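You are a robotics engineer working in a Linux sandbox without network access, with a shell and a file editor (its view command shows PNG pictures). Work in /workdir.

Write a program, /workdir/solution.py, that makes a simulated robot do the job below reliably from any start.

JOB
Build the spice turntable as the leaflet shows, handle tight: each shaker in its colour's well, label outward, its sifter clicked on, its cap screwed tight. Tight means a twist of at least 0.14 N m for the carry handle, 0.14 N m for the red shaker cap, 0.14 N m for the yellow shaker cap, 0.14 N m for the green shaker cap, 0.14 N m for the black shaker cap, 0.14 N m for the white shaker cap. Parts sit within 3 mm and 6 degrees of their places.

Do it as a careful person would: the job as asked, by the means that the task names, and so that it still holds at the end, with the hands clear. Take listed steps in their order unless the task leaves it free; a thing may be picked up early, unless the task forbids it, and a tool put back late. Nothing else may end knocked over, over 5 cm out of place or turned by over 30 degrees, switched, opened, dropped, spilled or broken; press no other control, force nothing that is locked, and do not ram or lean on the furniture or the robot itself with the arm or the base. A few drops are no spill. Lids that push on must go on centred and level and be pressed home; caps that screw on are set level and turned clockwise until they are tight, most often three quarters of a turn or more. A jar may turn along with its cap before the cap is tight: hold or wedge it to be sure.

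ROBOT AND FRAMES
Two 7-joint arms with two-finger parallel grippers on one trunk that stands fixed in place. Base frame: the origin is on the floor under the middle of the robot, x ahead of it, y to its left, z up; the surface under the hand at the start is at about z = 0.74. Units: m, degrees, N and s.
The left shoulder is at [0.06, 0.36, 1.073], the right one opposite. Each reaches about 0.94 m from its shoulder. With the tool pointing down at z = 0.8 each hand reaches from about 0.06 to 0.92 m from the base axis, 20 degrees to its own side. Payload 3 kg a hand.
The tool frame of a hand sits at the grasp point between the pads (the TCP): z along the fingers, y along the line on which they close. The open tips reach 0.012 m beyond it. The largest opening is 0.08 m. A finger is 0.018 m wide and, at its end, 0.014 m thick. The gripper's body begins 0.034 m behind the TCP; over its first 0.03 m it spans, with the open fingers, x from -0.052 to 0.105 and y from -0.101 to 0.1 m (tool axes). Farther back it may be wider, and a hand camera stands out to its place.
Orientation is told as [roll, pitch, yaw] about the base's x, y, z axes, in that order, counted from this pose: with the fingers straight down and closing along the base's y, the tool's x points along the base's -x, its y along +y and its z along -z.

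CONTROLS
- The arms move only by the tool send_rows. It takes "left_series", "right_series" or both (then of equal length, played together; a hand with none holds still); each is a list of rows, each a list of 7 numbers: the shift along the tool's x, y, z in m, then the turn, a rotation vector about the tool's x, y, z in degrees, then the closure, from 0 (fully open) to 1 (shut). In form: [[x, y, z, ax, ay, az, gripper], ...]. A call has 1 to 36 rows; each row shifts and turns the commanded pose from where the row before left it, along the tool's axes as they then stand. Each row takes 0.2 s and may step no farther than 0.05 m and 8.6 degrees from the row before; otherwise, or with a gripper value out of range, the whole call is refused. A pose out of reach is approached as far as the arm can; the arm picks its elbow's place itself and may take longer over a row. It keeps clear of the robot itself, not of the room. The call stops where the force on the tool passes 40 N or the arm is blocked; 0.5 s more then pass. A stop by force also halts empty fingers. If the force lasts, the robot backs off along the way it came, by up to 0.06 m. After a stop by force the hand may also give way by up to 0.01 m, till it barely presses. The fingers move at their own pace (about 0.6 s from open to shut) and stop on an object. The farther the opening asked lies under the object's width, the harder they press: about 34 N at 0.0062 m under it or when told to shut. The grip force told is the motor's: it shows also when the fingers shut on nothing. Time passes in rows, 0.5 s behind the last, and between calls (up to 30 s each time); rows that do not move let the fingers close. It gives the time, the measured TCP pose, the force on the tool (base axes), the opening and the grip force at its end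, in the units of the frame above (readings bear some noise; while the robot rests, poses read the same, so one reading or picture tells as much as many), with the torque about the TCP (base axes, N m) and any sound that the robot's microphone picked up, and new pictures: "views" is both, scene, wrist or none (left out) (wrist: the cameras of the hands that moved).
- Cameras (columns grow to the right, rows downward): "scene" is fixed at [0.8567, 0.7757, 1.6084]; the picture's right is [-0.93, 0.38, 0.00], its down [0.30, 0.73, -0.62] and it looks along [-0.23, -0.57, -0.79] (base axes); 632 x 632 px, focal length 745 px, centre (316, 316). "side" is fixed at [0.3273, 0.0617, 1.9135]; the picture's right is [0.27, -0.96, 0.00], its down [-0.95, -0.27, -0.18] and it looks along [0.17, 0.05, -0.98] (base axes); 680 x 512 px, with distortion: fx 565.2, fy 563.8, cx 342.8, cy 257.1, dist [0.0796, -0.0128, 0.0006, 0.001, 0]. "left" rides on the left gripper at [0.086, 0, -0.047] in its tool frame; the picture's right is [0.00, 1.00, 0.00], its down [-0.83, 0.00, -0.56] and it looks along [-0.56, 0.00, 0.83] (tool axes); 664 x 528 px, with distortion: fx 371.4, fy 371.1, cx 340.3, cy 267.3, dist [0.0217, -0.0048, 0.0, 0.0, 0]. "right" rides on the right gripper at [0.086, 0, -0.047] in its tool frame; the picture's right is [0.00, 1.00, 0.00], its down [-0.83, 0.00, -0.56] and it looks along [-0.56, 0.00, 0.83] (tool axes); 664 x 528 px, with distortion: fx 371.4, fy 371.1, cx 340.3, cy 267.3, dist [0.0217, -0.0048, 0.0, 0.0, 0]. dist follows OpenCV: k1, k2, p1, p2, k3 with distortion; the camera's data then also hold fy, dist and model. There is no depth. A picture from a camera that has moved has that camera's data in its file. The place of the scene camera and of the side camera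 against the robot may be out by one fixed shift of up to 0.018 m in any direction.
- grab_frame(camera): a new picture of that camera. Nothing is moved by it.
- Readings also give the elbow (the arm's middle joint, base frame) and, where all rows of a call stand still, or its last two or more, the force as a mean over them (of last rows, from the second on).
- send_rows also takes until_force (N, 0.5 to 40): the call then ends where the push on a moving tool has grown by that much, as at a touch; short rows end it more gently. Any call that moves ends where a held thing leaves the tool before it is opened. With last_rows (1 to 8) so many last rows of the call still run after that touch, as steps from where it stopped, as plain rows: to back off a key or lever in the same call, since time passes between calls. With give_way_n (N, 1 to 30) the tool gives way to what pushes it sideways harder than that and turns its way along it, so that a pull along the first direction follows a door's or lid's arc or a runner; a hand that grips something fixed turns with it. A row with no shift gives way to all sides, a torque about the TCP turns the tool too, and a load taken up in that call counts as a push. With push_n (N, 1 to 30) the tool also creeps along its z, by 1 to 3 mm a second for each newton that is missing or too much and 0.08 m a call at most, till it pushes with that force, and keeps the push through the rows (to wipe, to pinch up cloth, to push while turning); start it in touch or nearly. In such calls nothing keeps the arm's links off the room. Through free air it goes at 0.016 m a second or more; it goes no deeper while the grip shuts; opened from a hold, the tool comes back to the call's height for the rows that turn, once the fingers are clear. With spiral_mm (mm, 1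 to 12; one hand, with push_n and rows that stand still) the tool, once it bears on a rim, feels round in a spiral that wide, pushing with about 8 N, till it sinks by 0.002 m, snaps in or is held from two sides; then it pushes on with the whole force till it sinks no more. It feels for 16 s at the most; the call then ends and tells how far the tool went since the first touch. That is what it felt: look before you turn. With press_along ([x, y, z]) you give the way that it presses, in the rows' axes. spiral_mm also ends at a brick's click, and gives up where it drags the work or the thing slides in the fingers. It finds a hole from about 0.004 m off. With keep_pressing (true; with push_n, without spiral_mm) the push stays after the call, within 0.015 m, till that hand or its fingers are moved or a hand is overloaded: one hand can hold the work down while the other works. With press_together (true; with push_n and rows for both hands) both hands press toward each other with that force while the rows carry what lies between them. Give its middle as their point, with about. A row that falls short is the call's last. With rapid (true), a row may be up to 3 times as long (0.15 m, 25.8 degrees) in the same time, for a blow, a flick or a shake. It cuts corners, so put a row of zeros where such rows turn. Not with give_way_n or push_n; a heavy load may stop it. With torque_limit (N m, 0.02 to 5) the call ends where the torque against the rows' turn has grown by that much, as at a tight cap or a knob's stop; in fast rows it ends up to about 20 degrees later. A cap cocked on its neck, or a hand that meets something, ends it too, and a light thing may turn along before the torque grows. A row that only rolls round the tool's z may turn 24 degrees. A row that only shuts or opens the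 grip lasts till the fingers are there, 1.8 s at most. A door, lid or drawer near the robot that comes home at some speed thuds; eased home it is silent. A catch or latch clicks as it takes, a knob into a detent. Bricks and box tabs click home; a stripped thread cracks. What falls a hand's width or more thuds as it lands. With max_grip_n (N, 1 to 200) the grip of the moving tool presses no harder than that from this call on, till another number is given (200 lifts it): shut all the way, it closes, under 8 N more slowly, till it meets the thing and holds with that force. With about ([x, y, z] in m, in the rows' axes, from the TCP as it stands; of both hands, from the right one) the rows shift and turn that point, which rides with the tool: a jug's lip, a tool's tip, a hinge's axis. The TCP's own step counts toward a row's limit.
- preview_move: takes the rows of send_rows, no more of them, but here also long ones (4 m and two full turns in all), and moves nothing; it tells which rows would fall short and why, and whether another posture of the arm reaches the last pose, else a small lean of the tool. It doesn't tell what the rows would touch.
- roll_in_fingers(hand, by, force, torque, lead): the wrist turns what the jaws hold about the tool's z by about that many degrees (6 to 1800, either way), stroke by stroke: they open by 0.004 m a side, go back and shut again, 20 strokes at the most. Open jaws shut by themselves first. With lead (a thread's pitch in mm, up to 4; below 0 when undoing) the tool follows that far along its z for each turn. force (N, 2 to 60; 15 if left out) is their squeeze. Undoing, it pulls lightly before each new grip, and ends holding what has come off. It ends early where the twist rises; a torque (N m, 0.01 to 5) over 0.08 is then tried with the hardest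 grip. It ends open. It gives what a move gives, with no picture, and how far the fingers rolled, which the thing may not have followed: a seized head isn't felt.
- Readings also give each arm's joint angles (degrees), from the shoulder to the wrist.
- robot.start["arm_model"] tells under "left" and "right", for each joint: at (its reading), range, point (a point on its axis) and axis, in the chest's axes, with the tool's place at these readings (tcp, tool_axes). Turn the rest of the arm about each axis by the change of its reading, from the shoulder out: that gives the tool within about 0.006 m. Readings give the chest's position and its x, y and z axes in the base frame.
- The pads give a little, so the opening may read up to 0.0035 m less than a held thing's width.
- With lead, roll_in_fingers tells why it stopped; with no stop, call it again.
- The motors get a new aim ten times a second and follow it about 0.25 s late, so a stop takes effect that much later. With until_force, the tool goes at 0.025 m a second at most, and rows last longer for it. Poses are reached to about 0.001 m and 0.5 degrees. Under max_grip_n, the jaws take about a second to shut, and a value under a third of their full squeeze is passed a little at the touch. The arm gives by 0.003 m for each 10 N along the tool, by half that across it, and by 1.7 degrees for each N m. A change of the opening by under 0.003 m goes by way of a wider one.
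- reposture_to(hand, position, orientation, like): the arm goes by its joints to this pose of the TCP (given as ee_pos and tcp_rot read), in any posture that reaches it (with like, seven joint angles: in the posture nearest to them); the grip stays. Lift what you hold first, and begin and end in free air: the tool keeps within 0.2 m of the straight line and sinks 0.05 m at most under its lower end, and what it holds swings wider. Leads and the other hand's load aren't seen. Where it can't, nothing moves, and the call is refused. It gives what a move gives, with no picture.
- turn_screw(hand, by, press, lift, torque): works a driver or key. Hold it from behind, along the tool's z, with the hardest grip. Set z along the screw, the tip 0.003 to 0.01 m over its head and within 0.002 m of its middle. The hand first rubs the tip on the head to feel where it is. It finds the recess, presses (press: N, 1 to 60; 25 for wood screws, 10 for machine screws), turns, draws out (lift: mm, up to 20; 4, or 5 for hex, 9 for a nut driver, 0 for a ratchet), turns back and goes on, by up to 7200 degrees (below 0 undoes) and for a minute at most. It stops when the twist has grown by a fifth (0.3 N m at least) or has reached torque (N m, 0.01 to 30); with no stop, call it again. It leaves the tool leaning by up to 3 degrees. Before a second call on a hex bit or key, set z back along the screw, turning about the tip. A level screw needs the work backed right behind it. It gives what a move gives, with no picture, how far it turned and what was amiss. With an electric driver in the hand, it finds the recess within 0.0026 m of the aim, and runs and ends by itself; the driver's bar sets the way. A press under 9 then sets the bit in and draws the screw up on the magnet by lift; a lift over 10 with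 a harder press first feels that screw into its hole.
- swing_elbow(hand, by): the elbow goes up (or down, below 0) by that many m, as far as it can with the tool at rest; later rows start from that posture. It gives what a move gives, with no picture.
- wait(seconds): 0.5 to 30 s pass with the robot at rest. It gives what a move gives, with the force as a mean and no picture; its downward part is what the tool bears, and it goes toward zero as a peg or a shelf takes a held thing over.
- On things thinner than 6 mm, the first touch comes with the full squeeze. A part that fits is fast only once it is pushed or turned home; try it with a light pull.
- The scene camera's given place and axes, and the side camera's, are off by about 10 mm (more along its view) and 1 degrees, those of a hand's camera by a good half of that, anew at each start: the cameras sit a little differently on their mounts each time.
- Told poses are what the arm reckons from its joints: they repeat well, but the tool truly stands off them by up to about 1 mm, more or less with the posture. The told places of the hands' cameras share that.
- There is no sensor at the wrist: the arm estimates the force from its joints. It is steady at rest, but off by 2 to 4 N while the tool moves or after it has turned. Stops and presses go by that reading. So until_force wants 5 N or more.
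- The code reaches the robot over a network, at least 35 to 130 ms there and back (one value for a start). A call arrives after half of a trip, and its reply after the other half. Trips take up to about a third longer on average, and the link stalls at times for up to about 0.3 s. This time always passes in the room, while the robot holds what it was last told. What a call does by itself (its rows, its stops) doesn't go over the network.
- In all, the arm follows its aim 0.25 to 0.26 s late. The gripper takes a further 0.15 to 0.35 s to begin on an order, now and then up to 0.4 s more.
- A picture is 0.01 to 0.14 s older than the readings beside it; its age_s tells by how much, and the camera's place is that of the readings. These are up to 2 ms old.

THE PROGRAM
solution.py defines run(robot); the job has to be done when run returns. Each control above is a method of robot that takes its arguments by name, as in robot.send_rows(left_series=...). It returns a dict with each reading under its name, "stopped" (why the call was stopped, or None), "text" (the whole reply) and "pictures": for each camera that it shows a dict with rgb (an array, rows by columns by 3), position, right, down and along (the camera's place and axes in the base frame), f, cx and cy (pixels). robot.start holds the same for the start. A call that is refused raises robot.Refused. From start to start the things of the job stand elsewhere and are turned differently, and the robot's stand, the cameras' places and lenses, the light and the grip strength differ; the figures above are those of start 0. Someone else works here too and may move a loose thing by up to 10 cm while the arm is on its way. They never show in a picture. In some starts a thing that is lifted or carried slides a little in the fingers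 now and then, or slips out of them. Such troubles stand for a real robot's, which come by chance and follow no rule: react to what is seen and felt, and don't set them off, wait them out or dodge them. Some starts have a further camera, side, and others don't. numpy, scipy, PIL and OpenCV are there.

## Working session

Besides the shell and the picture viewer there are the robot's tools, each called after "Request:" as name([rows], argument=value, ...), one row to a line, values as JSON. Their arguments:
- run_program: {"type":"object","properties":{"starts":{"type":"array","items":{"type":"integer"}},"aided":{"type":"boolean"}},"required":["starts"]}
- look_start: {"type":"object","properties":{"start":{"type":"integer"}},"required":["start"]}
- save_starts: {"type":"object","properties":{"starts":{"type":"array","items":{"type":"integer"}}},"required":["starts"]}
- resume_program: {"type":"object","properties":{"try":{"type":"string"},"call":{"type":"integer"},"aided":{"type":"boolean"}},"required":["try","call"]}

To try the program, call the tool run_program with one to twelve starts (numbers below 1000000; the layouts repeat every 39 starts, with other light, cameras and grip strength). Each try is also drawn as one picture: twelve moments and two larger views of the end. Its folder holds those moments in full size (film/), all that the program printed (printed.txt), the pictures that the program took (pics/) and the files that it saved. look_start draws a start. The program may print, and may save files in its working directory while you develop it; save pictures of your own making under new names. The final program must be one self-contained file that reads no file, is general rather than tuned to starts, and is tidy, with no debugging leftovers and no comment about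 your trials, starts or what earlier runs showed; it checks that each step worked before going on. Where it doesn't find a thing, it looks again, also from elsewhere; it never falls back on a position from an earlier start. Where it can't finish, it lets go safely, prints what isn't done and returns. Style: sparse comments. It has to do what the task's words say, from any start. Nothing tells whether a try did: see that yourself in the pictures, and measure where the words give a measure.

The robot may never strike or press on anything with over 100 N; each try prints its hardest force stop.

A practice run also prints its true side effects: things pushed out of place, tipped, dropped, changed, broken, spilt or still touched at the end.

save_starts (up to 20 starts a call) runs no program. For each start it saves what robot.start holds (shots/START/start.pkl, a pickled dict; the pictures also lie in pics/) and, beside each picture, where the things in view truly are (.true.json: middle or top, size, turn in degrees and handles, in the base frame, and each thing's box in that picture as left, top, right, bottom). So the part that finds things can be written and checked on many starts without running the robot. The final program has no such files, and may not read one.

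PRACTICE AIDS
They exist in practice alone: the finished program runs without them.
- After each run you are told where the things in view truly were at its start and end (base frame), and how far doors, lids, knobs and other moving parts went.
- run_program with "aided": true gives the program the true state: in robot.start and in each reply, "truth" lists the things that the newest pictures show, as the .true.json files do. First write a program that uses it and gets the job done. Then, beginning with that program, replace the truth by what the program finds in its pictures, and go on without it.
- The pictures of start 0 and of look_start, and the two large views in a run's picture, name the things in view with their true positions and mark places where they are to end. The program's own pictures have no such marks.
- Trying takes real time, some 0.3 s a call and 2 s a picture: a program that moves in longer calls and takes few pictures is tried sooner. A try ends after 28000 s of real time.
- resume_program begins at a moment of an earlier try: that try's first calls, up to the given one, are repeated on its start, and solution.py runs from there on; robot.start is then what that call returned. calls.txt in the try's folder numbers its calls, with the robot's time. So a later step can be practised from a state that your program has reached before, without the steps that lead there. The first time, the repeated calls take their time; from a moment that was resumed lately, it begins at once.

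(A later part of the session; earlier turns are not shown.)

```bash
cd /workdir && cat src/e_scene.py src/f_hand.py
```

```text
# ---------------------------------------------------------------- finding things

LOOSE = (5, 5, 3, 8, 8, 8)
LEVEL = (5, 5, 0.5, 0.02, 0.02, 8)
LEANS = {"ring": (16,), "sifter": (24, 37), "cap": (22,), "shaker": (18,)}
# the radius at which a part shows its colour
PAINTED = {"shaker": 0.008, "sifter": 0.0135, "cap": 0.0185}
# log(red / green), log(blue / green) and log(brightness / the picture's) for each colour
PLASTIC = np.array([(0.95, -0.1, -0.2), (0.13, -1.05, 0.3), (-0.6, -0.55, -0.15), (0.02, -0.02, -0.6), (0.0, -0.03, 0.55)])
SPICES = np.array([(0.6, -0.15, 0.0), (0.14, -0.62, 0.3), (-0.11, -0.38, -0.1), (0.04, -0.05, -0.2), (0.02, -0.14, 0.45)])


def rested(kind, R, xy, floor):
    shape = SHAPES[kind]
    return Pose(at(xy[:2] - R[:2, 2] * shape.height / 2, floor - (shape.skin @ R[2]).min()), R)


def stances(kind):
    """The ways in which a part can rest: upright, leaning on the board's edge, or lying."""
    shape, floors = SHAPES[kind], (TABLE, BOARD)
    yaws = np.arange(0, shape.period, 0.25 / shape.radius) if shape.period else [0]
    ways = list(product(yaws, [0], floors)) + list(product(range(0, 360, 45), LEANS.get(kind, ()), [TABLE]))
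    if kind in ("shaker", "handle", "cap"):
        ways += product(range(0, 180 if kind == "cap" else 360, 5 if kind == "handle" else 10), [90], floors)
    return [rested(kind, turn(Z * yaw) @ turn(Y * lean), Z, floor) for yaw, lean, floor in ways]


def paint(points, views, others=()):
    seen = []
    for view in views:
        shown = view.shows(points, others)
        if shown.mean() > 0.6:
            red, green, blue = rgb = np.median(view.sample(view.project(points[shown])[None])[0], axis=0)
            shade = rgb.mean() / view.tone[:view.finger_row:8, ::8].mean()
            seen.append(np.log([red / green, blue / green, shade]) - view.hand.cast)
    return np.median(seen, axis=0) if seen else np.zeros(3)


def colour_of(thing, views, others, wanted):
    ring = toward(np.arange(0, 360, 20.0)) * PAINTED[thing.kind] + Z * min(thing.shape.height * 0.9, 0.057)
    seen = paint(thing.pose.out(ring), views, others)
    hues, shades = np.hsplit(SPICES if thing.kind == "shaker" else PLASTIC, [2])
    hues = hues * np.clip(hues @ seen[:2] / (hues ** 2).sum(1), 0.6, 1.6)[:, None]
    doubts = np.linalg.norm(np.c_[hues - seen[:2], 0.4 * (shades - seen[2])], axis=1)
    return COLOURS[np.argmin(doubts - [0.15 * (f"{colour} {thing.kind}" in wanted) for colour in COLOURS])]


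def shows_hollow(thing, views):
    """Tells whether a cap or a sifter lies with its open side up."""
    out = toward(np.arange(0, 360, 10.0))
    rim, hollow = (thing.pose.out(out * thing.shape.radius * share + Z * thing.shape.height) for share in (0.93, 0.8))
    steps = [np.log(view.sample(view.project(rim)[None]) / view.sample(view.project(hollow)[None])) for view in views]
    return np.median(np.max(steps, axis=-1)) > 0.25


def turn_to_colours(deck, views):
    """Turns the deck's frame so that each well is where its colour is seen."""
    ring = toward(np.arange(0, 360, 30.0)) * 0.012 + Z * 0.025
    seen = np.array([paint((deck.pose @ well).out(ring), views) for well in WELLS.values()])
    steps = min(range(5), key=lambda step: np.abs(np.roll(seen, -step, axis=0) - PLASTIC).sum())
    deck.pose = deck.pose @ Pose(R=turn(Z * 72 * steps))


def print_on_faces(shaker, views, others=()):
    """How much print each of a shaker's four faces shows; nan for a face that was not seen well."""
    across, up = np.meshgrid(np.linspace(-0.013, 0.013, 27), np.linspace(0.012, 0.054, 43))
    patch = np.c_[np.full(across.size, 0.021), across.ravel(), up.ravel()]
    prints = []
    for side in range(4):
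        face = shaker.pose @ Pose(R=turn(Z * 90 * side))
        points, seen = face.out(patch), []
        for view in views:
            sight = view.camera.p - points.mean(0)
            sharpness = unit(sight) @ face.R[:, 0] / np.linalg.norm(sight)
            if sharpness > 1.0 and unit(sight) @ face.R[:, 0] > 0.3 and view.shows(points[::11], others).mean() > 0.95:
                grey = np.log(view.sample(view.project(points).reshape(43, 27, 2)).mean(2))
                lines = grey.mean(1)
                dips = [min(lines[row - 6:row].max(), lines[row:row + 7].max()) - lines[row] for row in range(27, 34)]
                seen.append((sharpness, max(dips)))
        prints.append(np.median([amount for _, amount in sorted(seen)[-3:]]) if seen else np.nan)
    return np.array(prints)


class Scene:
    """What is known of the things on the table."""

    def __init__(self):
        self.things = {}

    def __getitem__(self, name):
        if name not in self.things:
            raise Trouble(f"the {name} is not to be seen")
        return self.things[name]

    def others(self, *names):
        return [thing for name, thing in self.things.items() if name not in names]

    def off_board(self, point):
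        """The way from the nearest place on the board to the point."""
        board = self["board"].pose
        local, half = board.into(point)[:2], SHAPES["board"].solids[0].half[:2] - 0.008
        return board.R[:2, :2] @ (local - np.clip(local, -half, half))

    def find_furniture(self, views, relief):
        poses = [Pose(Z * TABLE, turn(Z * yaw)) for yaw in np.arange(-6, 6.1, 0.5)]
        board = max((fit(thing, views, (5, 5, 0.1, 0.01, 0.01, 1)) for thing in relief.candidates("board", poses, 2)),
                    key=attrgetter("match"), default=None)
        if board is None:
            raise Trouble("the board is not to be seen")
        cards = [board.pose @ Pose((behind, aside, 0), turn(-Y * 60)) @ Pose(X * 0.1485)
                 for behind in (0.165, 0.175, 0.185) for aside in np.arange(-0.18, 0.19, 0.015)]
        self.things["board"] = board
        self.things["leaflet"] = max((fit(Thing("leaflet", card), views, (5, 5, 1, 0.02, 0.3, 0.5), reaches=(10, 6, 4, 2))
                                      for card in cards), key=attrgetter("match"))

    def polish(self, thing, views):
        """The best fit among the poses that look much like the thing's own."""
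        kind, pose, shape = thing.kind, thing.pose, thing.shape
        away, top = self.off_board(thing.middle), pose.out(Z * shape.height)
        on_edge = 0 < np.linalg.norm(away) < shape.radius + 0.008 + shape.height / 4
        floors = (TABLE, BOARD) if on_edge else (TABLE if away.any() else BOARD,)
        trials = [(pose, LOOSE)]
        if pose.tilt > 60:
            for flip, slide, floor in product((0, 180), np.linspace(-0.014, 0.014, 5), floors):
                trials.append((rested(kind, turn(Z * flip) @ pose.R, thing.middle + pose.axis * slide, floor), LOOSE))
        else:
            for yaw, floor in product((-6, 0, 6) if kind == "shaker" else (0,), floors):
                trials.append((rested(kind, turn(Z * (pose.yaw + yaw)), thing.middle, floor), LEVEL))
            if on_edge and kind in LEANS:
                ways = (-45, -20, 0, 20, 45) if np.abs(away).min() > 0.002 else (0,)
                if kind == "shaker":
                    ways = [0] + [wrap(pose.yaw - heading(away), middle, 90) for middle in (-45, 45)]
                for way, lean in product(ways, range(LEANS[kind][0] - 4, LEANS[kind][-1] + 5, 4)):
                    R = turn(toward(heading(away) + way + 90) * lean) @ turn(Z * pose.yaw)
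                    trials += [(rested(kind, R, xy, TABLE), LOOSE)
                               for xy in (thing.middle, top - R[:, 2] * shape.height / 2)]
        fits = [fit(Thing(kind, start, thing.colour), views, slack, self.others(thing.name), (4, 3, 2, 2))
                for start, slack in trials]
        for trial in fits:
            skin = trial.skin
            gap = min(skin[:, 2].min() - TABLE, self["board"].distance(skin).min())
            trial.match -= 30 * max(-gap - 0.003, 0)
        return max(fits, key=lambda trial: trial.match + 0.06 * (trial.pose.tilt < 0.1))

    def find(self, names, views, relief):
        """Looks for the named things, and returns the names of those not found."""
        for name in names:
            self.things.pop(name, None)
        doubtful = []

        def admit(thing):
            if not any(thing.overlaps(other) for other in self.others("board")):
                if thing.kind in COLOURED:
                    thing.colour = colour_of(thing, views, self.others(), names)
                if thing.kind == "deck":
                    turn_to_colours(thing, views)
                if thing.name in names:
                    self.things.setdefault(thing.name, thing)

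        for kind in ("foot", "deck", "ring", "cap", "handle", "sifter", "shaker"):
            wanted = {name for name in names if name.endswith(kind)}
            for thing in relief.candidates(kind, stances(kind), 40) if wanted else ():
                if wanted <= set(self.things):
                    break
                if any(thing.overlaps(other) for other in self.others("board")):
                    continue
                if fit(thing, views, LOOSE, self.others()).match > 0.2:
                    thing = self.polish(thing, views)
                    if 0.6 < thing.certainty < 1:
                        thing = self.polish(thing, views)
                    admit(thing) if thing.certainty > 1 else doubtful.append(thing)
        for thing in sorted(doubtful, key=attrgetter("certainty"), reverse=True):
            if thing.certainty > 0.73:
                admit(thing)
        return [name for name in names if name not in self.things]


# ---------------------------------------------------------------- the hands

# width between the pads, height of the pinch on the part, its depth beyond the TCP, squeeze
Grip = namedtuple("Grip", "width pinch depth force")
GRIPS = {
    "ring": Grip(0.056, 0.005, 0.0085, 25),
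    "deck": Grip(0.028, 0.020, 0.003, 200),
    "shaker": Grip(0.042, 0.054, 0.002, 30),
    "sifter": Grip(0.034, 0.005, 0.0083, 20),
    "cap": Grip(0.042, 0.010, 0.005, 20),
    "handle": Grip(0.032, 0.099, 0.001, 200),
}
FULL_OPENING = 0.08
# how far the wrist goes from the shoulder with ease
REACH = 0.704
LENS = np.array([0.086, 0.0, -0.047])
GAZE = np.array([-0.562, 0.0, 0.827])
GRIPPER = Shape(Solid((20, 101), -60, -34), Solid((32, 103), -105, -60), Solid(48, -280, -105), Solid(88, -165, -120),
                *(Solid(half, low, high, place=Pose(X * x / 1000)) for x, half, low, high in
                  ((-36, (16, 28), -115, -45), (50, (20, 12), -120, -55), (88, (18, 18), -80, -34))))
GRIPPER_SKIN = np.vstack([body.skin(0.011 if body.place.p[2] > -0.1 else 0.025) for body in GRIPPER.bodies])


class Hand:
    """One arm, moved through tool poses; it keeps track of the commanded pose."""

    def __init__(self, robot, name):
        self.robot, self.name = robot, name
        self.side = 1 if name == "left" else -1
        self.shoulder = np.add(robot.start["chest position"], [0.06, 0.36 * self.side, 0.0])
        self.snapped = False
        self.note(robot.start)
        self.aim, self.readings, self.opening = self.pose, 1, self.width
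        self.mount, self.cast = Pose(), np.zeros(3)
        self.load, self.hold, self.first_sight = None, None, None
        self.ready = Pose((0.5, 0.25 * self.side, TABLE + 0.33), tool_axes(-45.0 * self.side))
        self.rest = Pose(self.shoulder + (0.3, 0.2 * self.side, -0.02), tool_axes(20.0 * self.side))

    def note(self, reply):
        def read(key):
            return np.array(reply[f"{self.name}_{key}"], float)
        axes = Rotation.from_euler("xyz", read("tcp_rot"), degrees=True).as_matrix()
        self.pose = Pose(read("ee_pos"), axes @ DOWN)
        self.force, self.torque, self.joints = read("wrist_force"), read("torque"), read("joint angles")
        self.width = float(read("gripper_width"))
        self.stopped = reply.get("stopped") or ""
        self.snapped |= any("heard" in line and "snap" in line for line in reply["text"].splitlines())

    @property
    def holds(self):
        return bool(self.load) and self.width > GRIPS[self.load.kind].width / 4

    def resync(self):
        self.aim, self.readings = self.pose, 1

    def swivel(self, pose):
        """The tool's yaw, counted from the middle of the last joint's range."""
        yaw = Pose(pose.p, pose.R @ DOWN).yaw
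        return wrap(yaw - self.easy_yaw(pose.p))

    def easy_yaw(self, p):
        return heading(p - self.shoulder) - 45.0 * self.side

    def wrist(self, pose):
        flange = pose.p - 0.207 * pose.axis
        out = flange - self.shoulder
        return flange - 0.088 * unit(out - (out @ pose.axis) * pose.axis)

    def spare_reach(self, pose):
        return REACH - np.linalg.norm(self.wrist(pose) - self.shoulder)

    def reaches(self, pose, spare=0.0):
        return (self.spare_reach(pose) > spare and apart(self.wrist(pose), self.shoulder) > 0.22
                and abs(self.swivel(pose)) < 155 and pose.p[1] * self.side > -0.3)

    def between(self, a, b, step, angle):
        """Poses from a to b, turning the way round that the last joint allows."""
        yaws = [self.swivel(e) + self.easy_yaw(e.p) for e in (a, b)]
        leans = [lean_of(-e.axis) for e in (a, b)]
        sweep = np.hypot(yaws[1] - yaws[0], np.linalg.norm(leans[1] - leans[0]))
        count = int(max(np.linalg.norm(b.p - a.p) / step, sweep / angle)) + 1
        while True:
            poses = [Pose(a.p + (b.p - a.p) * t,
                          turn(leans[0] + (leans[1] - leans[0]) * t)
                          @ tool_axes(yaws[0] + (yaws[1] - yaws[0]) * t))
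                     for t in np.linspace(0, 1, count + 1)]
            least = min(np.trace(p.R.T @ q.R) for p, q in zip(poses, poses[1:]))
            if least >= 1 + 2 * np.cos(np.radians(angle)):
                return poses[1:]
            count += 1

    def rows(self, path, step, angle):
        """Rows for a path of poses and finger openings."""
        rows, here, opening = [], self.aim, self.opening
        for stop in path:
            if isinstance(stop, Pose):
                poses = self.between(here, stop, step, angle)
            else:
                poses, opening = [here], stop
            for pose in poses:
                change = here.inverse() @ pose
                spin = Rotation.from_matrix(change.R).as_rotvec(degrees=True)
                closure = np.clip(1 - opening / FULL_OPENING, 0, 1)
                rows.append([round(float(v), 6) for v in (*change.p, *spin, closure)])
                here = pose
        return rows, here, opening

    def can_follow(self, *path):
        rows = self.rows(path, 0.2, 40.0)[0]
        try:
            reply = self.robot.preview_move(**{self.name + "_series": rows})
        except self.robot.Refused:
            return False
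        return "every row is in reach" in reply["text"]

    def send(self, *path, step=0.045, angle=8.4, free=False, **options):
        """Runs the path, and tells whether it ran to its end."""
        rows, self.aim, self.opening = self.rows(path, step, angle)
        for first in range(0, len(rows), 36):
            self.note(self.robot.send_rows(**{self.name + "_series": rows[first:first + 36]}, **options))
            if self.stopped:
                break
        miss = self.aim.inverse() @ self.pose
        spin = Rotation.from_matrix(miss.R).as_rotvec(degrees=True)
        astray = np.linalg.norm(miss.p) > 0.007 or np.linalg.norm(spin) > 3.5
        if self.stopped and "asked" not in self.stopped or not self.stopped and (astray or free and np.linalg.norm(miss.p) > 0.003): log("   stop", self.name, self.stopped[:120], mm(miss.p), spin.round(1), self.force)  #D
        if self.stopped or astray or free and np.linalg.norm(miss.p) > 0.002:
            self.resync()
        elif free:
            self.readings = min(self.readings + 1, 5)
            self.aim = self.aim @ Pose(miss.p / self.readings, turn(spin / self.readings))
        if self.load and not self.holds:
            raise Trouble(f"the {self.load.name} slipped out of the fingers")
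        return not (self.stopped or astray)

    def move(self, *path):
        pace = {} if self.load else {"step": 0.07, "angle": 18, "rapid": True}
        if not self.send(*path, path[-1], free=True, **pace):
            raise Trouble(f"the {self.name} hand did not get where it should")

    def reposture(self, pose):
        """Goes to the pose by the joints, to end with the elbow up."""
        swing = heading(self.wrist(pose) - self.shoulder)
        like = np.array([-swing * self.side, 0, 0, 120, 0, 60, self.swivel(pose) * self.side - 45])
        angles = Rotation.from_matrix(pose.R @ DOWN).as_euler("xyz", degrees=True)
        self.note(self.robot.reposture_to(hand=self.name, position=pose.p.tolist(), orientation=angles.tolist(),
                                          like=like.tolist()))
        self.resync()

    def draw_back(self, pose):
        self.send(self.aim @ Pose(-Z * 0.12), step=0.03)
        self.reposture(pose)

    def feel(self, goal, force, slow=0.004):
        """Moves toward the goal, over the last stretch slowly, and tells whether something was met."""
        way = self.aim.p - goal.p
        near = goal.shifted(unit(way) * min(slow, np.linalg.norm(way)))
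        self.send(near, *self.between(near, goal, 0.0015, 8), step=0.005, until_force=force)
        return bool(self.stopped)

    def press(self, depth):
        """Presses down against the arm's give, and tells the height at which the tool was held up, if it was."""
        self.send(self.aim.shifted(-Z * depth), step=0.0015)
        height, given = self.pose.p[2], self.pose.p[2] - self.aim.p[2]
        log("   press", round(given * 1000, 1), self.force, self.snapped)  #D
        if given < 0.001:
            return None
        self.send(self.aim.at_height(height - 0.0003))
        return height

    def reach_down(self, goal, thing):
        """Lowers the open fingers round the thing."""
        while self.feel(goal, 9) and self.pose.p[2] > goal.p[2] + 0.0025:
            if self.press(0.002) is not None:
                raise Trouble(f"the fingers met something beside the {thing.name}")

    def land(self, goal):
        """Lowers the load toward the goal, and tells how far above it the load came to rest."""
        while self.aim.p[2] > goal.p[2] - 0.004:
            self.feel(goal.shifted(-Z * 0.004), 6, 0.007)
            height = self.press(0.0025)
            if height is not None:
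                return height - goal.p[2]
        return self.pose.p[2] - goal.p[2]

    def shut(self, force):
        self.send(0.0, max_grip_n=force)
        self.readings = 1

    def take(self, thing, pose):
        grip = GRIPS[thing.kind]
        self.shut(grip.force)
        log("  shut", self.width, self.force)  #D
        if abs(self.width - grip.width + 0.001) > 0.004:
            raise Trouble(f"the fingers did not get hold of the {thing.name}")
        hold = self.pose.inverse() @ pose
        self.load, self.hold, self.snapped = thing, hold.shifted(-Y * hold.out(Z * grip.pinch)[1]), False

    def open(self, opening):
        self.load = None
        self.send(self.width + 0.002, self.width + 0.006, opening)
        self.readings = 1

    def look(self):
        reply = self.robot.grab_frame(camera=self.name)
        keep(reply, self)  #D
        return View(reply["pictures"][self.name], self)

    def viewpoint(self, target, yaw, pitch, distance):
        R = tool_axes(yaw, pitch)
        return Pose(target - R @ (LENS + GAZE * distance), R)
```

```bash
cd /workdir && cat src/g_plan.py src/h_work.py
```

```text
# ---------------------------------------------------------------- planning

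Grasp = namedtuple("Grasp", "hand tool opening")


def room(hand, tool, opening, things, load=None):
    """The least gap between the arm, with its load, and the things or the table."""
    body, tips = tool.out(GRIPPER_SKIN), tool.out(fingers(round(opening, 3)).skin)
    wrist = hand.wrist(tool)
    forearm = wrist + np.outer((0, 0.05, 0.1, 0.15), unit(hand.shoulder + Z * 0.1 - wrist))
    low = tips if load is None else np.vstack([tips, tool.out(load)])
    gaps = [body[:, 2].min() - TABLE - 0.002, wrist[2] - TABLE - 0.085]
    if tips[:, 2].min() < TABLE + 0.0005:
        return -1.0
    for thing in things:
        if thing.kind == "board":
            gaps.append(thing.distance(body).min() - 0.002)
            gaps.append(thing.distance(tips[tips[:, 2] < BOARD + 0.0005]).min(initial=1.0))
        elif apart(thing.middle, tool.p) < thing.shape.radius + 0.33:
            top, near = thing.skin[:, 2].max() + 0.03, thing.shape.radius + thing.shape.height + 0.03
            for points, pad in ((body, 0.002), (low, 0.0), (forearm, 0.08)):
                points = points[(points[:, 2] < top + pad) & (np.abs(points - thing.middle).max(1) < near + pad)]
                if len(points):
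                    gaps.append(thing.distance(points).min() - pad)
    return min(gaps)


def backed_off(tool, distance):
    """The tool moved upward in the plane of its pads."""
    return tool.shifted(unit(Z - tool.R[2, 1] * tool.R[:, 1]) * distance)


def grasp_options(thing, hand, skew):
    """Tool poses at the thing that lie within skew degrees of its axis, each with a cost."""
    grip, axis = GRIPS[thing.kind], thing.pose.axis
    lying = thing.pose.tilt > 60
    nudges = [(0, 0, 0), (0, 0, 1.5)]
    if skew > 30:
        nudges += [(0, 0, 3), (0, 0, 4.5), (0, 5, 0), (0, -5, 0), (0, 5, 3), (0, -5, 3)]
    if lying and thing.kind == "shaker":
        nudges = [(along, 0, up) for along in (0, 6, -8) for up in (0, 4, 8)]
    for around in range(0, 360, 90 if thing.kind == "shaker" else 15):
        closing = thing.pose.R @ toward(around)
        if not thing.shape.period and thing.pose.tilt > 3:
            closing = turn(axis * around) @ unit(lean_of(axis))
        if abs(closing[2]) > (0.1 if lying else 0.33):
            continue
        down = unit(closing[2] * closing - Z)
        ways = [turn(closing * pitch) @ down for pitch in range(-55, 56, 5)]
        for way in [-axis] + [way for way in ways if np.cos(np.radians(skew)) <= -way @ axis < 0.9999]:
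            off = np.degrees(np.arccos(np.clip(-way @ axis, -1, 1)))
            tool = Pose(thing.pose.out(Z * grip.pinch) - way * grip.depth, np.c_[np.cross(closing, way), closing, way])
            if way[2] < -0.55 and hand.reaches(tool, -0.014 * (skew > 30)):
                cost = abs(off - 50 * lying) / 10 + 6 * abs(closing[2]) + (hand.swivel(tool) / 130) ** 2
                cost -= 1000 * min(hand.spare_reach(tool), 0)
                cost += sum(2 * (abs(closing @ R[:, 1]) > 0.9) + 3 * (np.trace(R.T @ tool.R) > 2.8) for R in thing.misses)
                for along, aside, up in nudges:
                    yield (cost + (abs(along) + abs(aside) + up) / (8 if lying else 2.5), hand,
                           tool.shifted((axis * along + tool.R[:, 0] * aside + Z * up) / 1000))


def grasps(thing, hands, things, skew):
    """Grasps with room for the hand, the best first. In a tight place, one finger may push the thing to the middle."""
    width, waiting = GRIPS[thing.kind].width, []
    sweep = ((FULL_OPENING - width) / 2 - 0.004) * (skew > 30 and thing.kind in ("sifter", "cap"))
    styles = [(0.005, 0)] if thing.kind == "deck" else [(0.008, 0), (0.003, 0)]
    styles += [(0.004, sweep), (0.004, -sweep)] if sweep else []
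    options = sorted((option for hand in hands for option in grasp_options(thing, hand, skew)), key=itemgetter(0))
    for cost, hand, centred in options[:2500] + [(np.inf, None, None)]:
        waiting.sort(key=itemgetter(0))
        while waiting and waiting[0][0] <= cost:
            yield waiting.pop(0)[1]
        if hand is None or thing.distance(centred.out(GRIPPER_SKIN)).min() < 0.002:
            continue
        for gap, aside in styles:
            tool, opening = centred @ Pose(Y * aside), width + 2 * (gap + abs(aside))
            spare = room(hand, tool, opening, things)
            if spare > 0.001:
                spare = min(spare, room(hand, backed_off(tool, 0.03), opening, things))
            if spare > 0.001:
                tight = max(0.012 - spare, 0) + 0.008 - gap + abs(aside) / 2
                waiting.append((cost + 300 * tight, Grasp(hand, tool, opening)))
            if not -0.005 - sweep < spare < 0.012:
                break


def deliveries(hand, thing, hold, seats, things, swivel=0.0):
    """Tool poses that bring the held thing to one of the seats, the best first."""
    def cost(tool):
        outward = abs(tool.axis @ toward(heading(tool.p - hand.shoulder)))
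        return ((hand.swivel(tool) - swivel) / 130) ** 2 + 3 * outward ** 2

    tools = [seat @ hold.inverse() for seat in seats]
    for tool in sorted((tool for tool in tools if hand.reaches(tool)), key=cost):
        if room(hand, tool, GRIPS[thing.kind].width + 0.01, things) > 0.005:
            yield tool


def any_way_round(seat):
    return [seat.spun(angle) for angle in range(0, 360, 15)]


def free_spots(scene, thing, hands, radius):
    """Level places where the thing can be set down and taken up again, the best first."""
    board = scene["board"]
    spots = board.pose.out(np.array(list(product(np.arange(-0.29, 0.1, 0.02), np.arange(-0.38, 0.5, 0.02), [0]))))
    beyond = (np.abs(board.pose.into(spots)) - board.shape.solids[0].half)[:, :2].max(1)
    spots[:, 2] = np.where(beyond > 0, TABLE, BOARD)
    gap = np.min([other.distance(spots + Z * 0.01) for other in scene.others("board", thing.name)], axis=0)
    gap = np.minimum(gap, np.linalg.norm((spots - scene["foot"].pose.p)[:, :2], axis=1) - 0.12) - radius
    cost = np.linalg.norm(spots - thing.pose.p, axis=1) / 15 - np.minimum(gap, 0.09)
    chosen = [thing.middle]
    for i in np.argsort(cost):
        tools = [(hand, Pose(spots[i], tool_axes(hand.easy_yaw(spots[i])))) for hand in hands]
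        if (gap[i] > 0.025 and abs(beyond[i]) > radius + 0.015 and all(apart(spots[i], spot) > 0.05 for spot in chosen)
                and all(hand.reaches(tool, 0.036) and apart(tool.p, hand.shoulder) > 0.36 for hand, tool in tools)):
            chosen.append(spots[i])
            yield spots[i]


def route(hand, start, goal, things, load=None):
    """A path over the top of the things."""
    def clear(path):
        poses = [pose for a, b in zip([start] + path, path) for pose in hand.between(a, b, 0.025, 14)]
        return all(room(hand, pose, hand.width, things, load) > needed for pose in poses)

    needed = min(0.015, *(room(hand, end, hand.width, things, load) - 0.002 for end in (start, goal)))
    height = max(start.p[2], goal.p[2])
    lowest = np.vstack([GRIPPER_SKIN[::5], Z * 0.015] + ([] if load is None else [load]))
    hang = max(-(lowest @ pose.R[2]).min() for pose in [start] + hand.between(start, goal, 1.0, 20))
    safe = TABLE + 0.145 + hang if apart(start.p, goal.p) > 0.1 else 0.0
    if min(start.p[2], goal.p[2]) >= safe and clear([goal]):
        return [goal]
    for z in max(height, safe) + np.arange(0, 0.2, 0.025):
        path = [within_reach(hand, end.at_height(z)) for end in (start, goal) if z > end.p[2] + 0.001] + [goal]
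        if clear(path):
            return path
    raise OutOfReach("there is no free way for the hand")


def above(hand, tool):
    return within_reach(hand, tool.at_height(TABLE + 0.21))


def within_reach(hand, tool, spare=0.0):
    for _ in range(60):
        if hand.spare_reach(tool) > spare:
            break
        tool = tool.shifted(-0.005 * toward(heading(tool.p - hand.shoulder)))
    return tool


# ---------------------------------------------------------------- looking and handling

# camera places over the left half of the table: x, y, the tool's yaw and pitch
SURVEY = ((0.47, 0.54, 0, 30), (0.47, 0.32, 0, 30), (0.47, 0.10, 0, 30), (0.61, 0.10, 0, 14), (0.62, 0.32, 0, 14),
          (0.62, 0.54, 0, 14), (0.75, 0.48, 75, 26), (0.78, 0.26, 75, 26), (0.76, 0.04, 75, 26))
TABLE_PATCH = (0.24, -0.62), (1.02, 0.8)
MEETING = np.array([0.5, 0.0, TABLE + 0.33])


class Worker:
    """Looks at things, takes them up and sets them down."""

    def __init__(self, robot):
        self.robot, self.scene = robot, Scene()
        self.hands = [Hand(robot, "left"), Hand(robot, "right")]
        self.main = self.hands[0]
        self.mounted, self.done = [], ["foot"]

    def loose(self):
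        return self.scene.others("board", "leaflet", "foot", *self.mounted)

    def make_way(self, hand):
        for other in self.hands:
            if other is not hand and apart(other.pose.p, other.rest.p) > 0.02:
                self.travel(other, other.rest)

    def obstacles(self, hand):
        things = [thing for thing in self.scene.others() if thing is not hand.load]
        return things, hand.hold.out(hand.load.shape.skin) if hand.load else None

    def untwist(self, hand):
        """Brings the elbow back up once it has wandered."""
        if abs(hand.joints[2]) > 45 + (180 - hand.aim.tilt) / 2:
            log("  untwist", hand.name, hand.joints.round())  #D
            high = within_reach(hand, hand.aim.at_height(max(hand.aim.p[2], TABLE + 0.3)), 0.05)
            hand.send(*route(hand, hand.aim, high, *self.obstacles(hand)))
            with suppress(self.robot.Refused):
                hand.reposture(hand.aim)
            log("   now", hand.joints.round())  #D

    def can_follow(self, hand, *path):
        if path[-1] is not hand.rest:
            self.make_way(hand)
        self.untwist(hand)
        return hand.can_follow(*path)

    def travel(self, hand, goal, opening=None):
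        self.untwist(hand)
        path = route(hand, hand.aim, goal, *self.obstacles(hand))
        if not self.can_follow(hand, *path):
            raise OutOfReach(f"the {hand.name} hand cannot get there")
        if opening is not None and abs(opening - hand.opening) > 0.001:
            path.insert(max(len(path) - 1, 1), opening)
        hand.move(*path)

    def look_from(self, hand, tools, count):
        """Views from the first of the tool poses that the hand can take."""
        views = []
        for tool in tools:
            if len(views) < count and hand.reaches(tool) and room(hand, tool, hand.width, *self.obstacles(hand)) > 0.01:
                with suppress(OutOfReach):
                    self.travel(hand, tool)
                    views.append(hand.look())
        return views

    def sweep(self, shift=(0.0, 0.0, 0.0)):
        views = []
        for hand in sorted(self.hands, key=lambda hand: hand is self.main):
            tools = [hand.viewpoint(np.add((x, y * hand.side, TABLE + 0.36), shift), yaw * hand.side, pitch, 0.0)
                     for x, y, yaw, pitch in SURVEY]
            views += self.look_from(hand, tools, len(tools))
        return views

    def circle(self, hand, point, count, distance=0.26):
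        """Views of a point from several sides."""
        sides = ((0, 5), (60, 25), (-60, 25), (-120, 10), (120, 10), (0, -12), (40, -10), (-40, -10), (-165, 35))
        ahead = heading(point - hand.shoulder)
        return self.look_from(hand, [hand.viewpoint(point, ahead + yaw * hand.side, pitch, distance)
                                     for yaw, pitch in sides], count)

    def survey(self):
        for hand in self.hands:
            self.travel(hand, hand.rest, FULL_OPENING)
        views = self.sweep()
        feet = [fit(foot, views, LEVEL, reaches=(12, 8, 6))
                for foot in Relief(views, *TABLE_PATCH).candidates("foot", stances("foot"), 4)]
        ring = toward(np.arange(0, 360, 10.0)) * 0.045 + Z * 0.018
        foot = min(feet, key=lambda foot: np.abs(paint(foot.pose.out(ring), views)[:2]).sum(), default=None)
        if foot is None:
            raise Trouble("the foot is not to be seen")
        helper, self.main = sorted(self.hands, key=lambda hand: -apart(hand.shoulder, foot.pose.p))
        for hand, height, way in ((helper, 0.15, 1), (self.main, 0.24, 1), (self.main, 0.115, -1)):
            over = foot.pose.p - 0.04 * toward(heading(foot.pose.p - hand.shoulder))
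            tool = within_reach(hand, Pose(at(over, TABLE + height), tool_axes(hand.easy_yaw(over))), 0.006)
            views += self.look_from(hand, [tool.spun(way * swivel) for swivel in (135, 45, -45, -135)], 4)
        if calibrate(self.hands, views, foot) < 300:
            raise Trouble("the cameras' views do not agree")
        for hand in self.hands:
            hand.cast = paint(foot.pose.out(ring), [view for view in views if view.hand is hand]) * (1, 1, 0)
            log("mount", mm(hand.mount.p), Rotation.from_matrix(hand.mount.R).as_rotvec(degrees=True).round(2), len(views))  #D
        relief = Relief(views, *TABLE_PATCH)
        self.scene = Scene()
        self.scene.find_furniture(views, relief)
        self.scene.find(["foot"], views, relief)
        if min(refit(self.scene["foot"], some, LEVEL).certainty for some in (views[:12], views[-3:])) < 0.6:
            raise Trouble("the foot was moved while it was measured")
        if self.scene.find(PARTS, views, relief):
            self.search()
        for thing in self.scene.others(): report("found", thing)  #D
        for thing in self.scene.others():
            if thing.kind == "shaker":
                self.read_label(thing, views)

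    def search(self, near=None):
        """Looks for what is missing or has moved: near a place first, then all over the table."""
        if near is not None:
            hand = min(self.hands, key=lambda hand: apart(hand.shoulder, near) - 0.1 * (hand is self.main))
            views = self.circle(hand, at(near, TABLE), 4, 0.33)
            if not self.review(views, near[:2] - 0.22, near[:2] + 0.22):
                return
        for shift in ((-0.03, 0.04, -0.03), (-0.07, -0.05, 0.03)):
            if not self.review(self.sweep(shift), *TABLE_PATCH):
                return

    def review(self, views, low, high):
        scene = self.scene
        missing = [name for name in PARTS if name not in scene.things]
        for thing in self.loose():
            others = scene.others(thing.name)
            if (sum(view.shows(thing.skin[::9] + Z * 0.001, others).mean() > 0.8 for view in views) > 1
                    and fit(Thing(thing.kind, thing.pose), views, (1, 1, 1, 1, 1, 1), others, (3, 2, 2)).certainty < 0.75):
                missing.append(thing.name)
        log("review", missing)  #D
        left = scene.find(missing, views, Relief(views, low, high))
        for name in set(missing) - set(left): report("refound", scene[name])  #D
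        return left

    def read_label(self, shaker, views):
        """Turns the shaker's frame so that x points out through its label, if the views tell where that is."""
        prints = print_on_faces(shaker, views, self.scene.others(shaker.name))
        ranked = np.sort(np.nan_to_num(prints))
        log("label", shaker.name, prints.round(2))  #D
        if ranked[-1] > 0.09 + ranked[-2]:
            side = np.nanargmax(prints)
        elif ranked[-1] < 0.03 and np.isnan(prints).sum() == 1:
            side = np.isnan(prints).argmax()
        else:
            return
        shaker.pose, shaker.labelled = shaker.pose @ Pose(R=turn(Z * 90 * side)), True

    def find_label(self, shaker):
        hand, views = self.main, []
        tools = [hand.viewpoint(shaker.middle, shaker.pose.yaw + side, -8, 0.2) for side in range(0, 360, 45)]
        tools = tools[1::4] + tools[3::4] + tools[::2]
        for tool in tools:
            fresh = self.look_from(hand, [tool], 1)
            if fresh:
                views += fresh
                self.confirm(shaker, views)
                self.read_label(shaker, views)
            if shaker.labelled:
                break
        return shaker.labelled

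    def confirm(self, thing, views):
        """Measures a loose thing anew, and searches for it if it is no longer there."""
        slack = (3, 3, 0.1, 0.01, 0.01, 3) if thing.pose.tilt < 3 else (3, 3, 0.3, 2, 2, 3)
        seen = refit(thing, views, slack, self.scene.others(thing.name))
        log("  confirm", thing.name, mm(seen.middle - thing.middle), round(seen.match, 2), len(views))  #D
        if seen.match < 0.33 or apart(seen.middle, thing.middle) > 0.006:
            self.lose(thing)
        thing.pose, thing.match = seen.pose, seen.match

    def lose(self, thing):
        del self.scene.things[thing.name]
        self.search(thing.middle)
        raise Trouble(f"the {thing.name} was not where it should be")

    def steep_view(self, hand, tool, rise):
        """A view from nearly above what lies under the tool pose."""
        back, aside = (unit(tool.R[:, i] * (1, 1, 0)) for i in (0, 1))
        shifts = ((-0.05, 0), (-0.03, 0.035), (-0.03, -0.035), (0, 0.045), (0, -0.045), (0.02, 0.03), (0.02, -0.03))
        return self.look_from(hand, [tool.shifted(back * x + aside * y + Z * z)
                                     for z in (rise, rise + 0.04) for x, y in shifts], 1)

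    def pick(self, thing, grasp):
        hand, tool, opening = grasp
        grip, before = GRIPS[thing.kind], thing.pose
        clear = thing.skin[:, 2].max() - tool.p[2] + 0.018
        log("pick", thing.name, hand.name, "tool", tool.p.round(3), "swivel", round(hand.swivel(tool)), "lean", lean_of(-tool.axis).round(), "open", round(opening, 3))  #D
        thing.misses.append(tool.R)
        views = self.steep_view(hand, tool, clear + 0.06)
        if views:
            self.confirm(thing, views)
        self.travel(hand, backed_off(tool, clear + 0.015), opening)
        last = hand.look()
        self.confirm(thing, [last])
        self.confirm(thing, views + [last])
        thing.inverted = thing.kind in ("cap", "sifter") and thing.pose.tilt < 60 and shows_hollow(thing, views + [last])
        report(f"  seen {thing.inverted}", thing)  #D
        if thing.kind == "shaker":
            tool = thing.pose @ before.inverse() @ tool
        else:
            tool = tool.shifted(thing.pose.out(Z * grip.pinch) - before.out(Z * grip.pinch))
        hand.move(backed_off(tool, clear))
        hand.reach_down(tool, thing)
        hand.take(thing, thing.pose)
        thing.misses.pop()
        hand.first_sight = sight_of_load(hand.look(), thing.kind, hand.hold, 0 if thing.shape.period else 0.65)
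        hand.send(within_reach(hand, hand.aim.shifted(Z * 0.04)), step=0.015)

    def check_hold(self, hand, view):
        """Measures how far the load has slid in the fingers since they shut, and tells whether that worked."""
        thing, (first, quality) = hand.load, hand.first_sight
        hold, match = sight_of_load(view, thing.kind, first, 0.75 * quality)
        log("  hold", thing.name, mm(first.p - hand.hold.p), mm(hold.p - first.p), Rotation.from_matrix(hold.R @ first.R.T).as_rotvec(degrees=True).round(1), round(quality, 2), round(match, 2), "true-seen", truth_in(thing, view.tool, hold), "SLID" * int(np.linalg.norm(hold.p - first.p) > 0.0015))  #D
        if match < 0.6 * quality:
            return False
        if thing.kind != "shaker":
            hand.hold = hold
        elif np.linalg.norm(hold.p - first.p) > 0.0015:
            hand.hold, hand.first_sight = hold @ first.inverse() @ hand.hold, (hold, match)
        view.load = Thing(thing.kind, view.tool @ hand.hold)
        return True

    def parking(self, hand, thing, hold, upright, drop):
        """Tool poses that leave the held thing on a free spot, upright or as it lay, falling by drop at most."""
        R, things = np.eye(3) if upright else thing.pose.R, self.scene.others(thing.name)
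        lying = abs(R[2, 2]) < 0.5
        tool = rested(thing.kind, R, Z, 0.0) @ hold.inverse()
        tips = fingers(GRIPS[thing.kind].width + 0.01).skin
        fall = max(0.0, 0.001 - tool.out(tips)[:, 2].min(), 0.0075 - tool.out(GRIPPER_SKIN)[:, 2].min())
        spots = free_spots(self.scene, thing, {hand, self.main}, thing.shape.radius + 0.035 * lying)
        for spot in islice(spots, 12 if fall <= drop else 0):
            seats = [rested(thing.kind, turn(Z * yaw) @ R, spot, spot[2] + fall) for yaw in range(0, 360, 15)]
            crosswise = [seat for seat in seats if abs(seat.axis @ toward(heading(spot - self.main.shoulder))) < 0.5]
            yield from islice(deliveries(hand, thing, hold, crosswise, things), 2)

    def set_down(self, hand):
        thing = hand.load
        known = self.check_hold(hand, hand.look())
        tools = (tool for upright in (True, False) for tool in self.parking(hand, thing, hand.hold, upright, 0.012))
        tool = next((tool for tool in tools if self.can_follow(hand, above(hand, hand.aim), above(hand, tool), tool)), None)
        if tool is None:
            tool = thing.pose.shifted(Z * 0.003) @ hand.hold.inverse()
        log("set down", thing.name, tool.p.round(3), "swivel", round(hand.swivel(tool)), "lean", lean_of(-tool.axis).round())  #D
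        self.travel(hand, tool.shifted(Z * (0.025 if known else 0.05)))
        high = hand.land(tool)
        log("  landed", round(high * 1000, 1))  #D
        pose = tool @ hand.hold
        floor = TABLE if self.scene.off_board(tool.p).any() else BOARD
        thing.pose = rested(thing.kind, pose.R, pose.out(Z * thing.shape.height / 2), floor)
        self.let_go(hand, thing)

    def let_go(self, hand, thing):
        """Opens the fingers and draws them back. A ribbed part may cling to a pad: then they shut and open again."""
        grip = GRIPS[thing.kind]
        for again in range(4):
            if again:
                hand.shut(10)
            if not hand.opening:
                hand.open(hand.width + 0.013)
            if thing.kind not in ("cap", "sifter"):
                break
            pinch, gap = thing.pose.out(Z * grip.pinch), (hand.width - grip.width) / 2
            starts = [thing.pose.shifted(hand.pose.R[:, 1] * (share * gap - hand.pose.into(pinch)[1])) for share in (-1, 0, 1)]
            seen = refit(thing, [hand.look()], (2, 2, 0.5, 0.02, 0.02, 2), starts=starts)
            log("  let go", mm(hand.pose.into(seen.pose.out(Z * grip.pinch))), round(seen.match, 2), truth_in(thing, hand.pose, hand.pose.inverse() @ seen.pose), "CLINGS" * again)  #D
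            if abs(hand.pose.into(seen.pose.out(Z * grip.pinch))[1]) < gap - 0.0015:
                break
        hand.send(backed_off(hand.aim, 0.05), step=0.025)

    def way_aside(self, thing, upright=True):
        """A grasp with which the thing can be brought to a free spot."""
        failed = []
        for grasp in islice(grasps(thing, self.hands, self.scene.others(thing.name), 76 if upright else 130), 300):
            hand, tool = grasp.hand, grasp.tool
            if any(other is hand and np.trace(R.T @ tool.R) > 2.999 for other, R in failed):
                continue
            way = above(hand, tool), tool, above(hand, tool)
            ends = list(islice(self.parking(hand, thing, tool.inverse() @ thing.pose, upright, 0.002), 4))
            if ends and self.can_follow(hand, *way) and any(hand.can_follow(*way, above(hand, end), end) for end in ends):
                return grasp
            if ends:
                failed.append((hand, tool.R))
        return None

    def move_aside(self, thing):
        """Moves the thing, or else a neighbour that is in the way, to a free spot within the main hand's reach."""
        def hindrance(other):
            freed = next(grasps(thing, self.hands, self.scene.others(thing.name, other.name), 130), None)
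            return freed is None, apart(other.middle, thing.middle)

        def candidates():
            yield thing
            yield from sorted((other for other in self.loose()
                               if other is not thing and apart(other.middle, thing.middle) < 0.17), key=hindrance)

        for moved in candidates():
            grasp = self.way_aside(moved) or moved.pose.tilt > 3 and self.way_aside(moved, upright=False)
            if grasp:
                self.pick(moved, grasp)
                return self.set_down(self.pass_over(grasp.hand) if moved.inverted else grasp.hand)
        raise Trouble(f"there is no way to take hold of the {thing.name}")

    def pass_over(self, giver):
        """Turns a part over by passing it to the other hand, and returns that hand."""
        thing, grip = giver.load, GRIPS[giver.load.kind]
        taker = next(hand for hand in self.hands if hand is not giver)
        facing = {hand: turn(-X * 90 * hand.side) @ tool_axes(-40 - 45 * hand.side) for hand in self.hands}
        self.travel(giver, giver.ready)
        giver.reposture(Pose(MEETING, facing[giver]))
        log("giver", giver.joints.round(), giver.pose.p, giver.width)  #D
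        if not (giver.holds and self.check_hold(giver, giver.look())):
            raise Trouble(f"the {thing.name} does not sit well in the fingers")
        pose = giver.pose @ giver.hold @ Pose(Z * thing.shape.height, DOWN)
        tool = Pose(pose.out(Z * (grip.pinch + grip.depth)), facing[taker])
        taker.reposture(tool @ Pose(-Z * 0.12))
        taker.send(grip.width + 0.024, tool @ Pose(-Z * 0.04), step=0.03)
        if not taker.send(tool, step=0.008):
            raise Trouble("the hands cannot meet")
        log("taker", taker.joints.round(), mm(taker.pose.p - tool.p))  #D
        taker.take(thing, pose)
        giver.open(grip.width + 0.024)
        thing.inverted = not thing.inverted
        giver.draw_back(giver.rest)
        taker.draw_back(taker.ready)
        taker.first_sight = sight_of_load(taker.look(), thing.kind, taker.hold, 0.8)
        return taker
```

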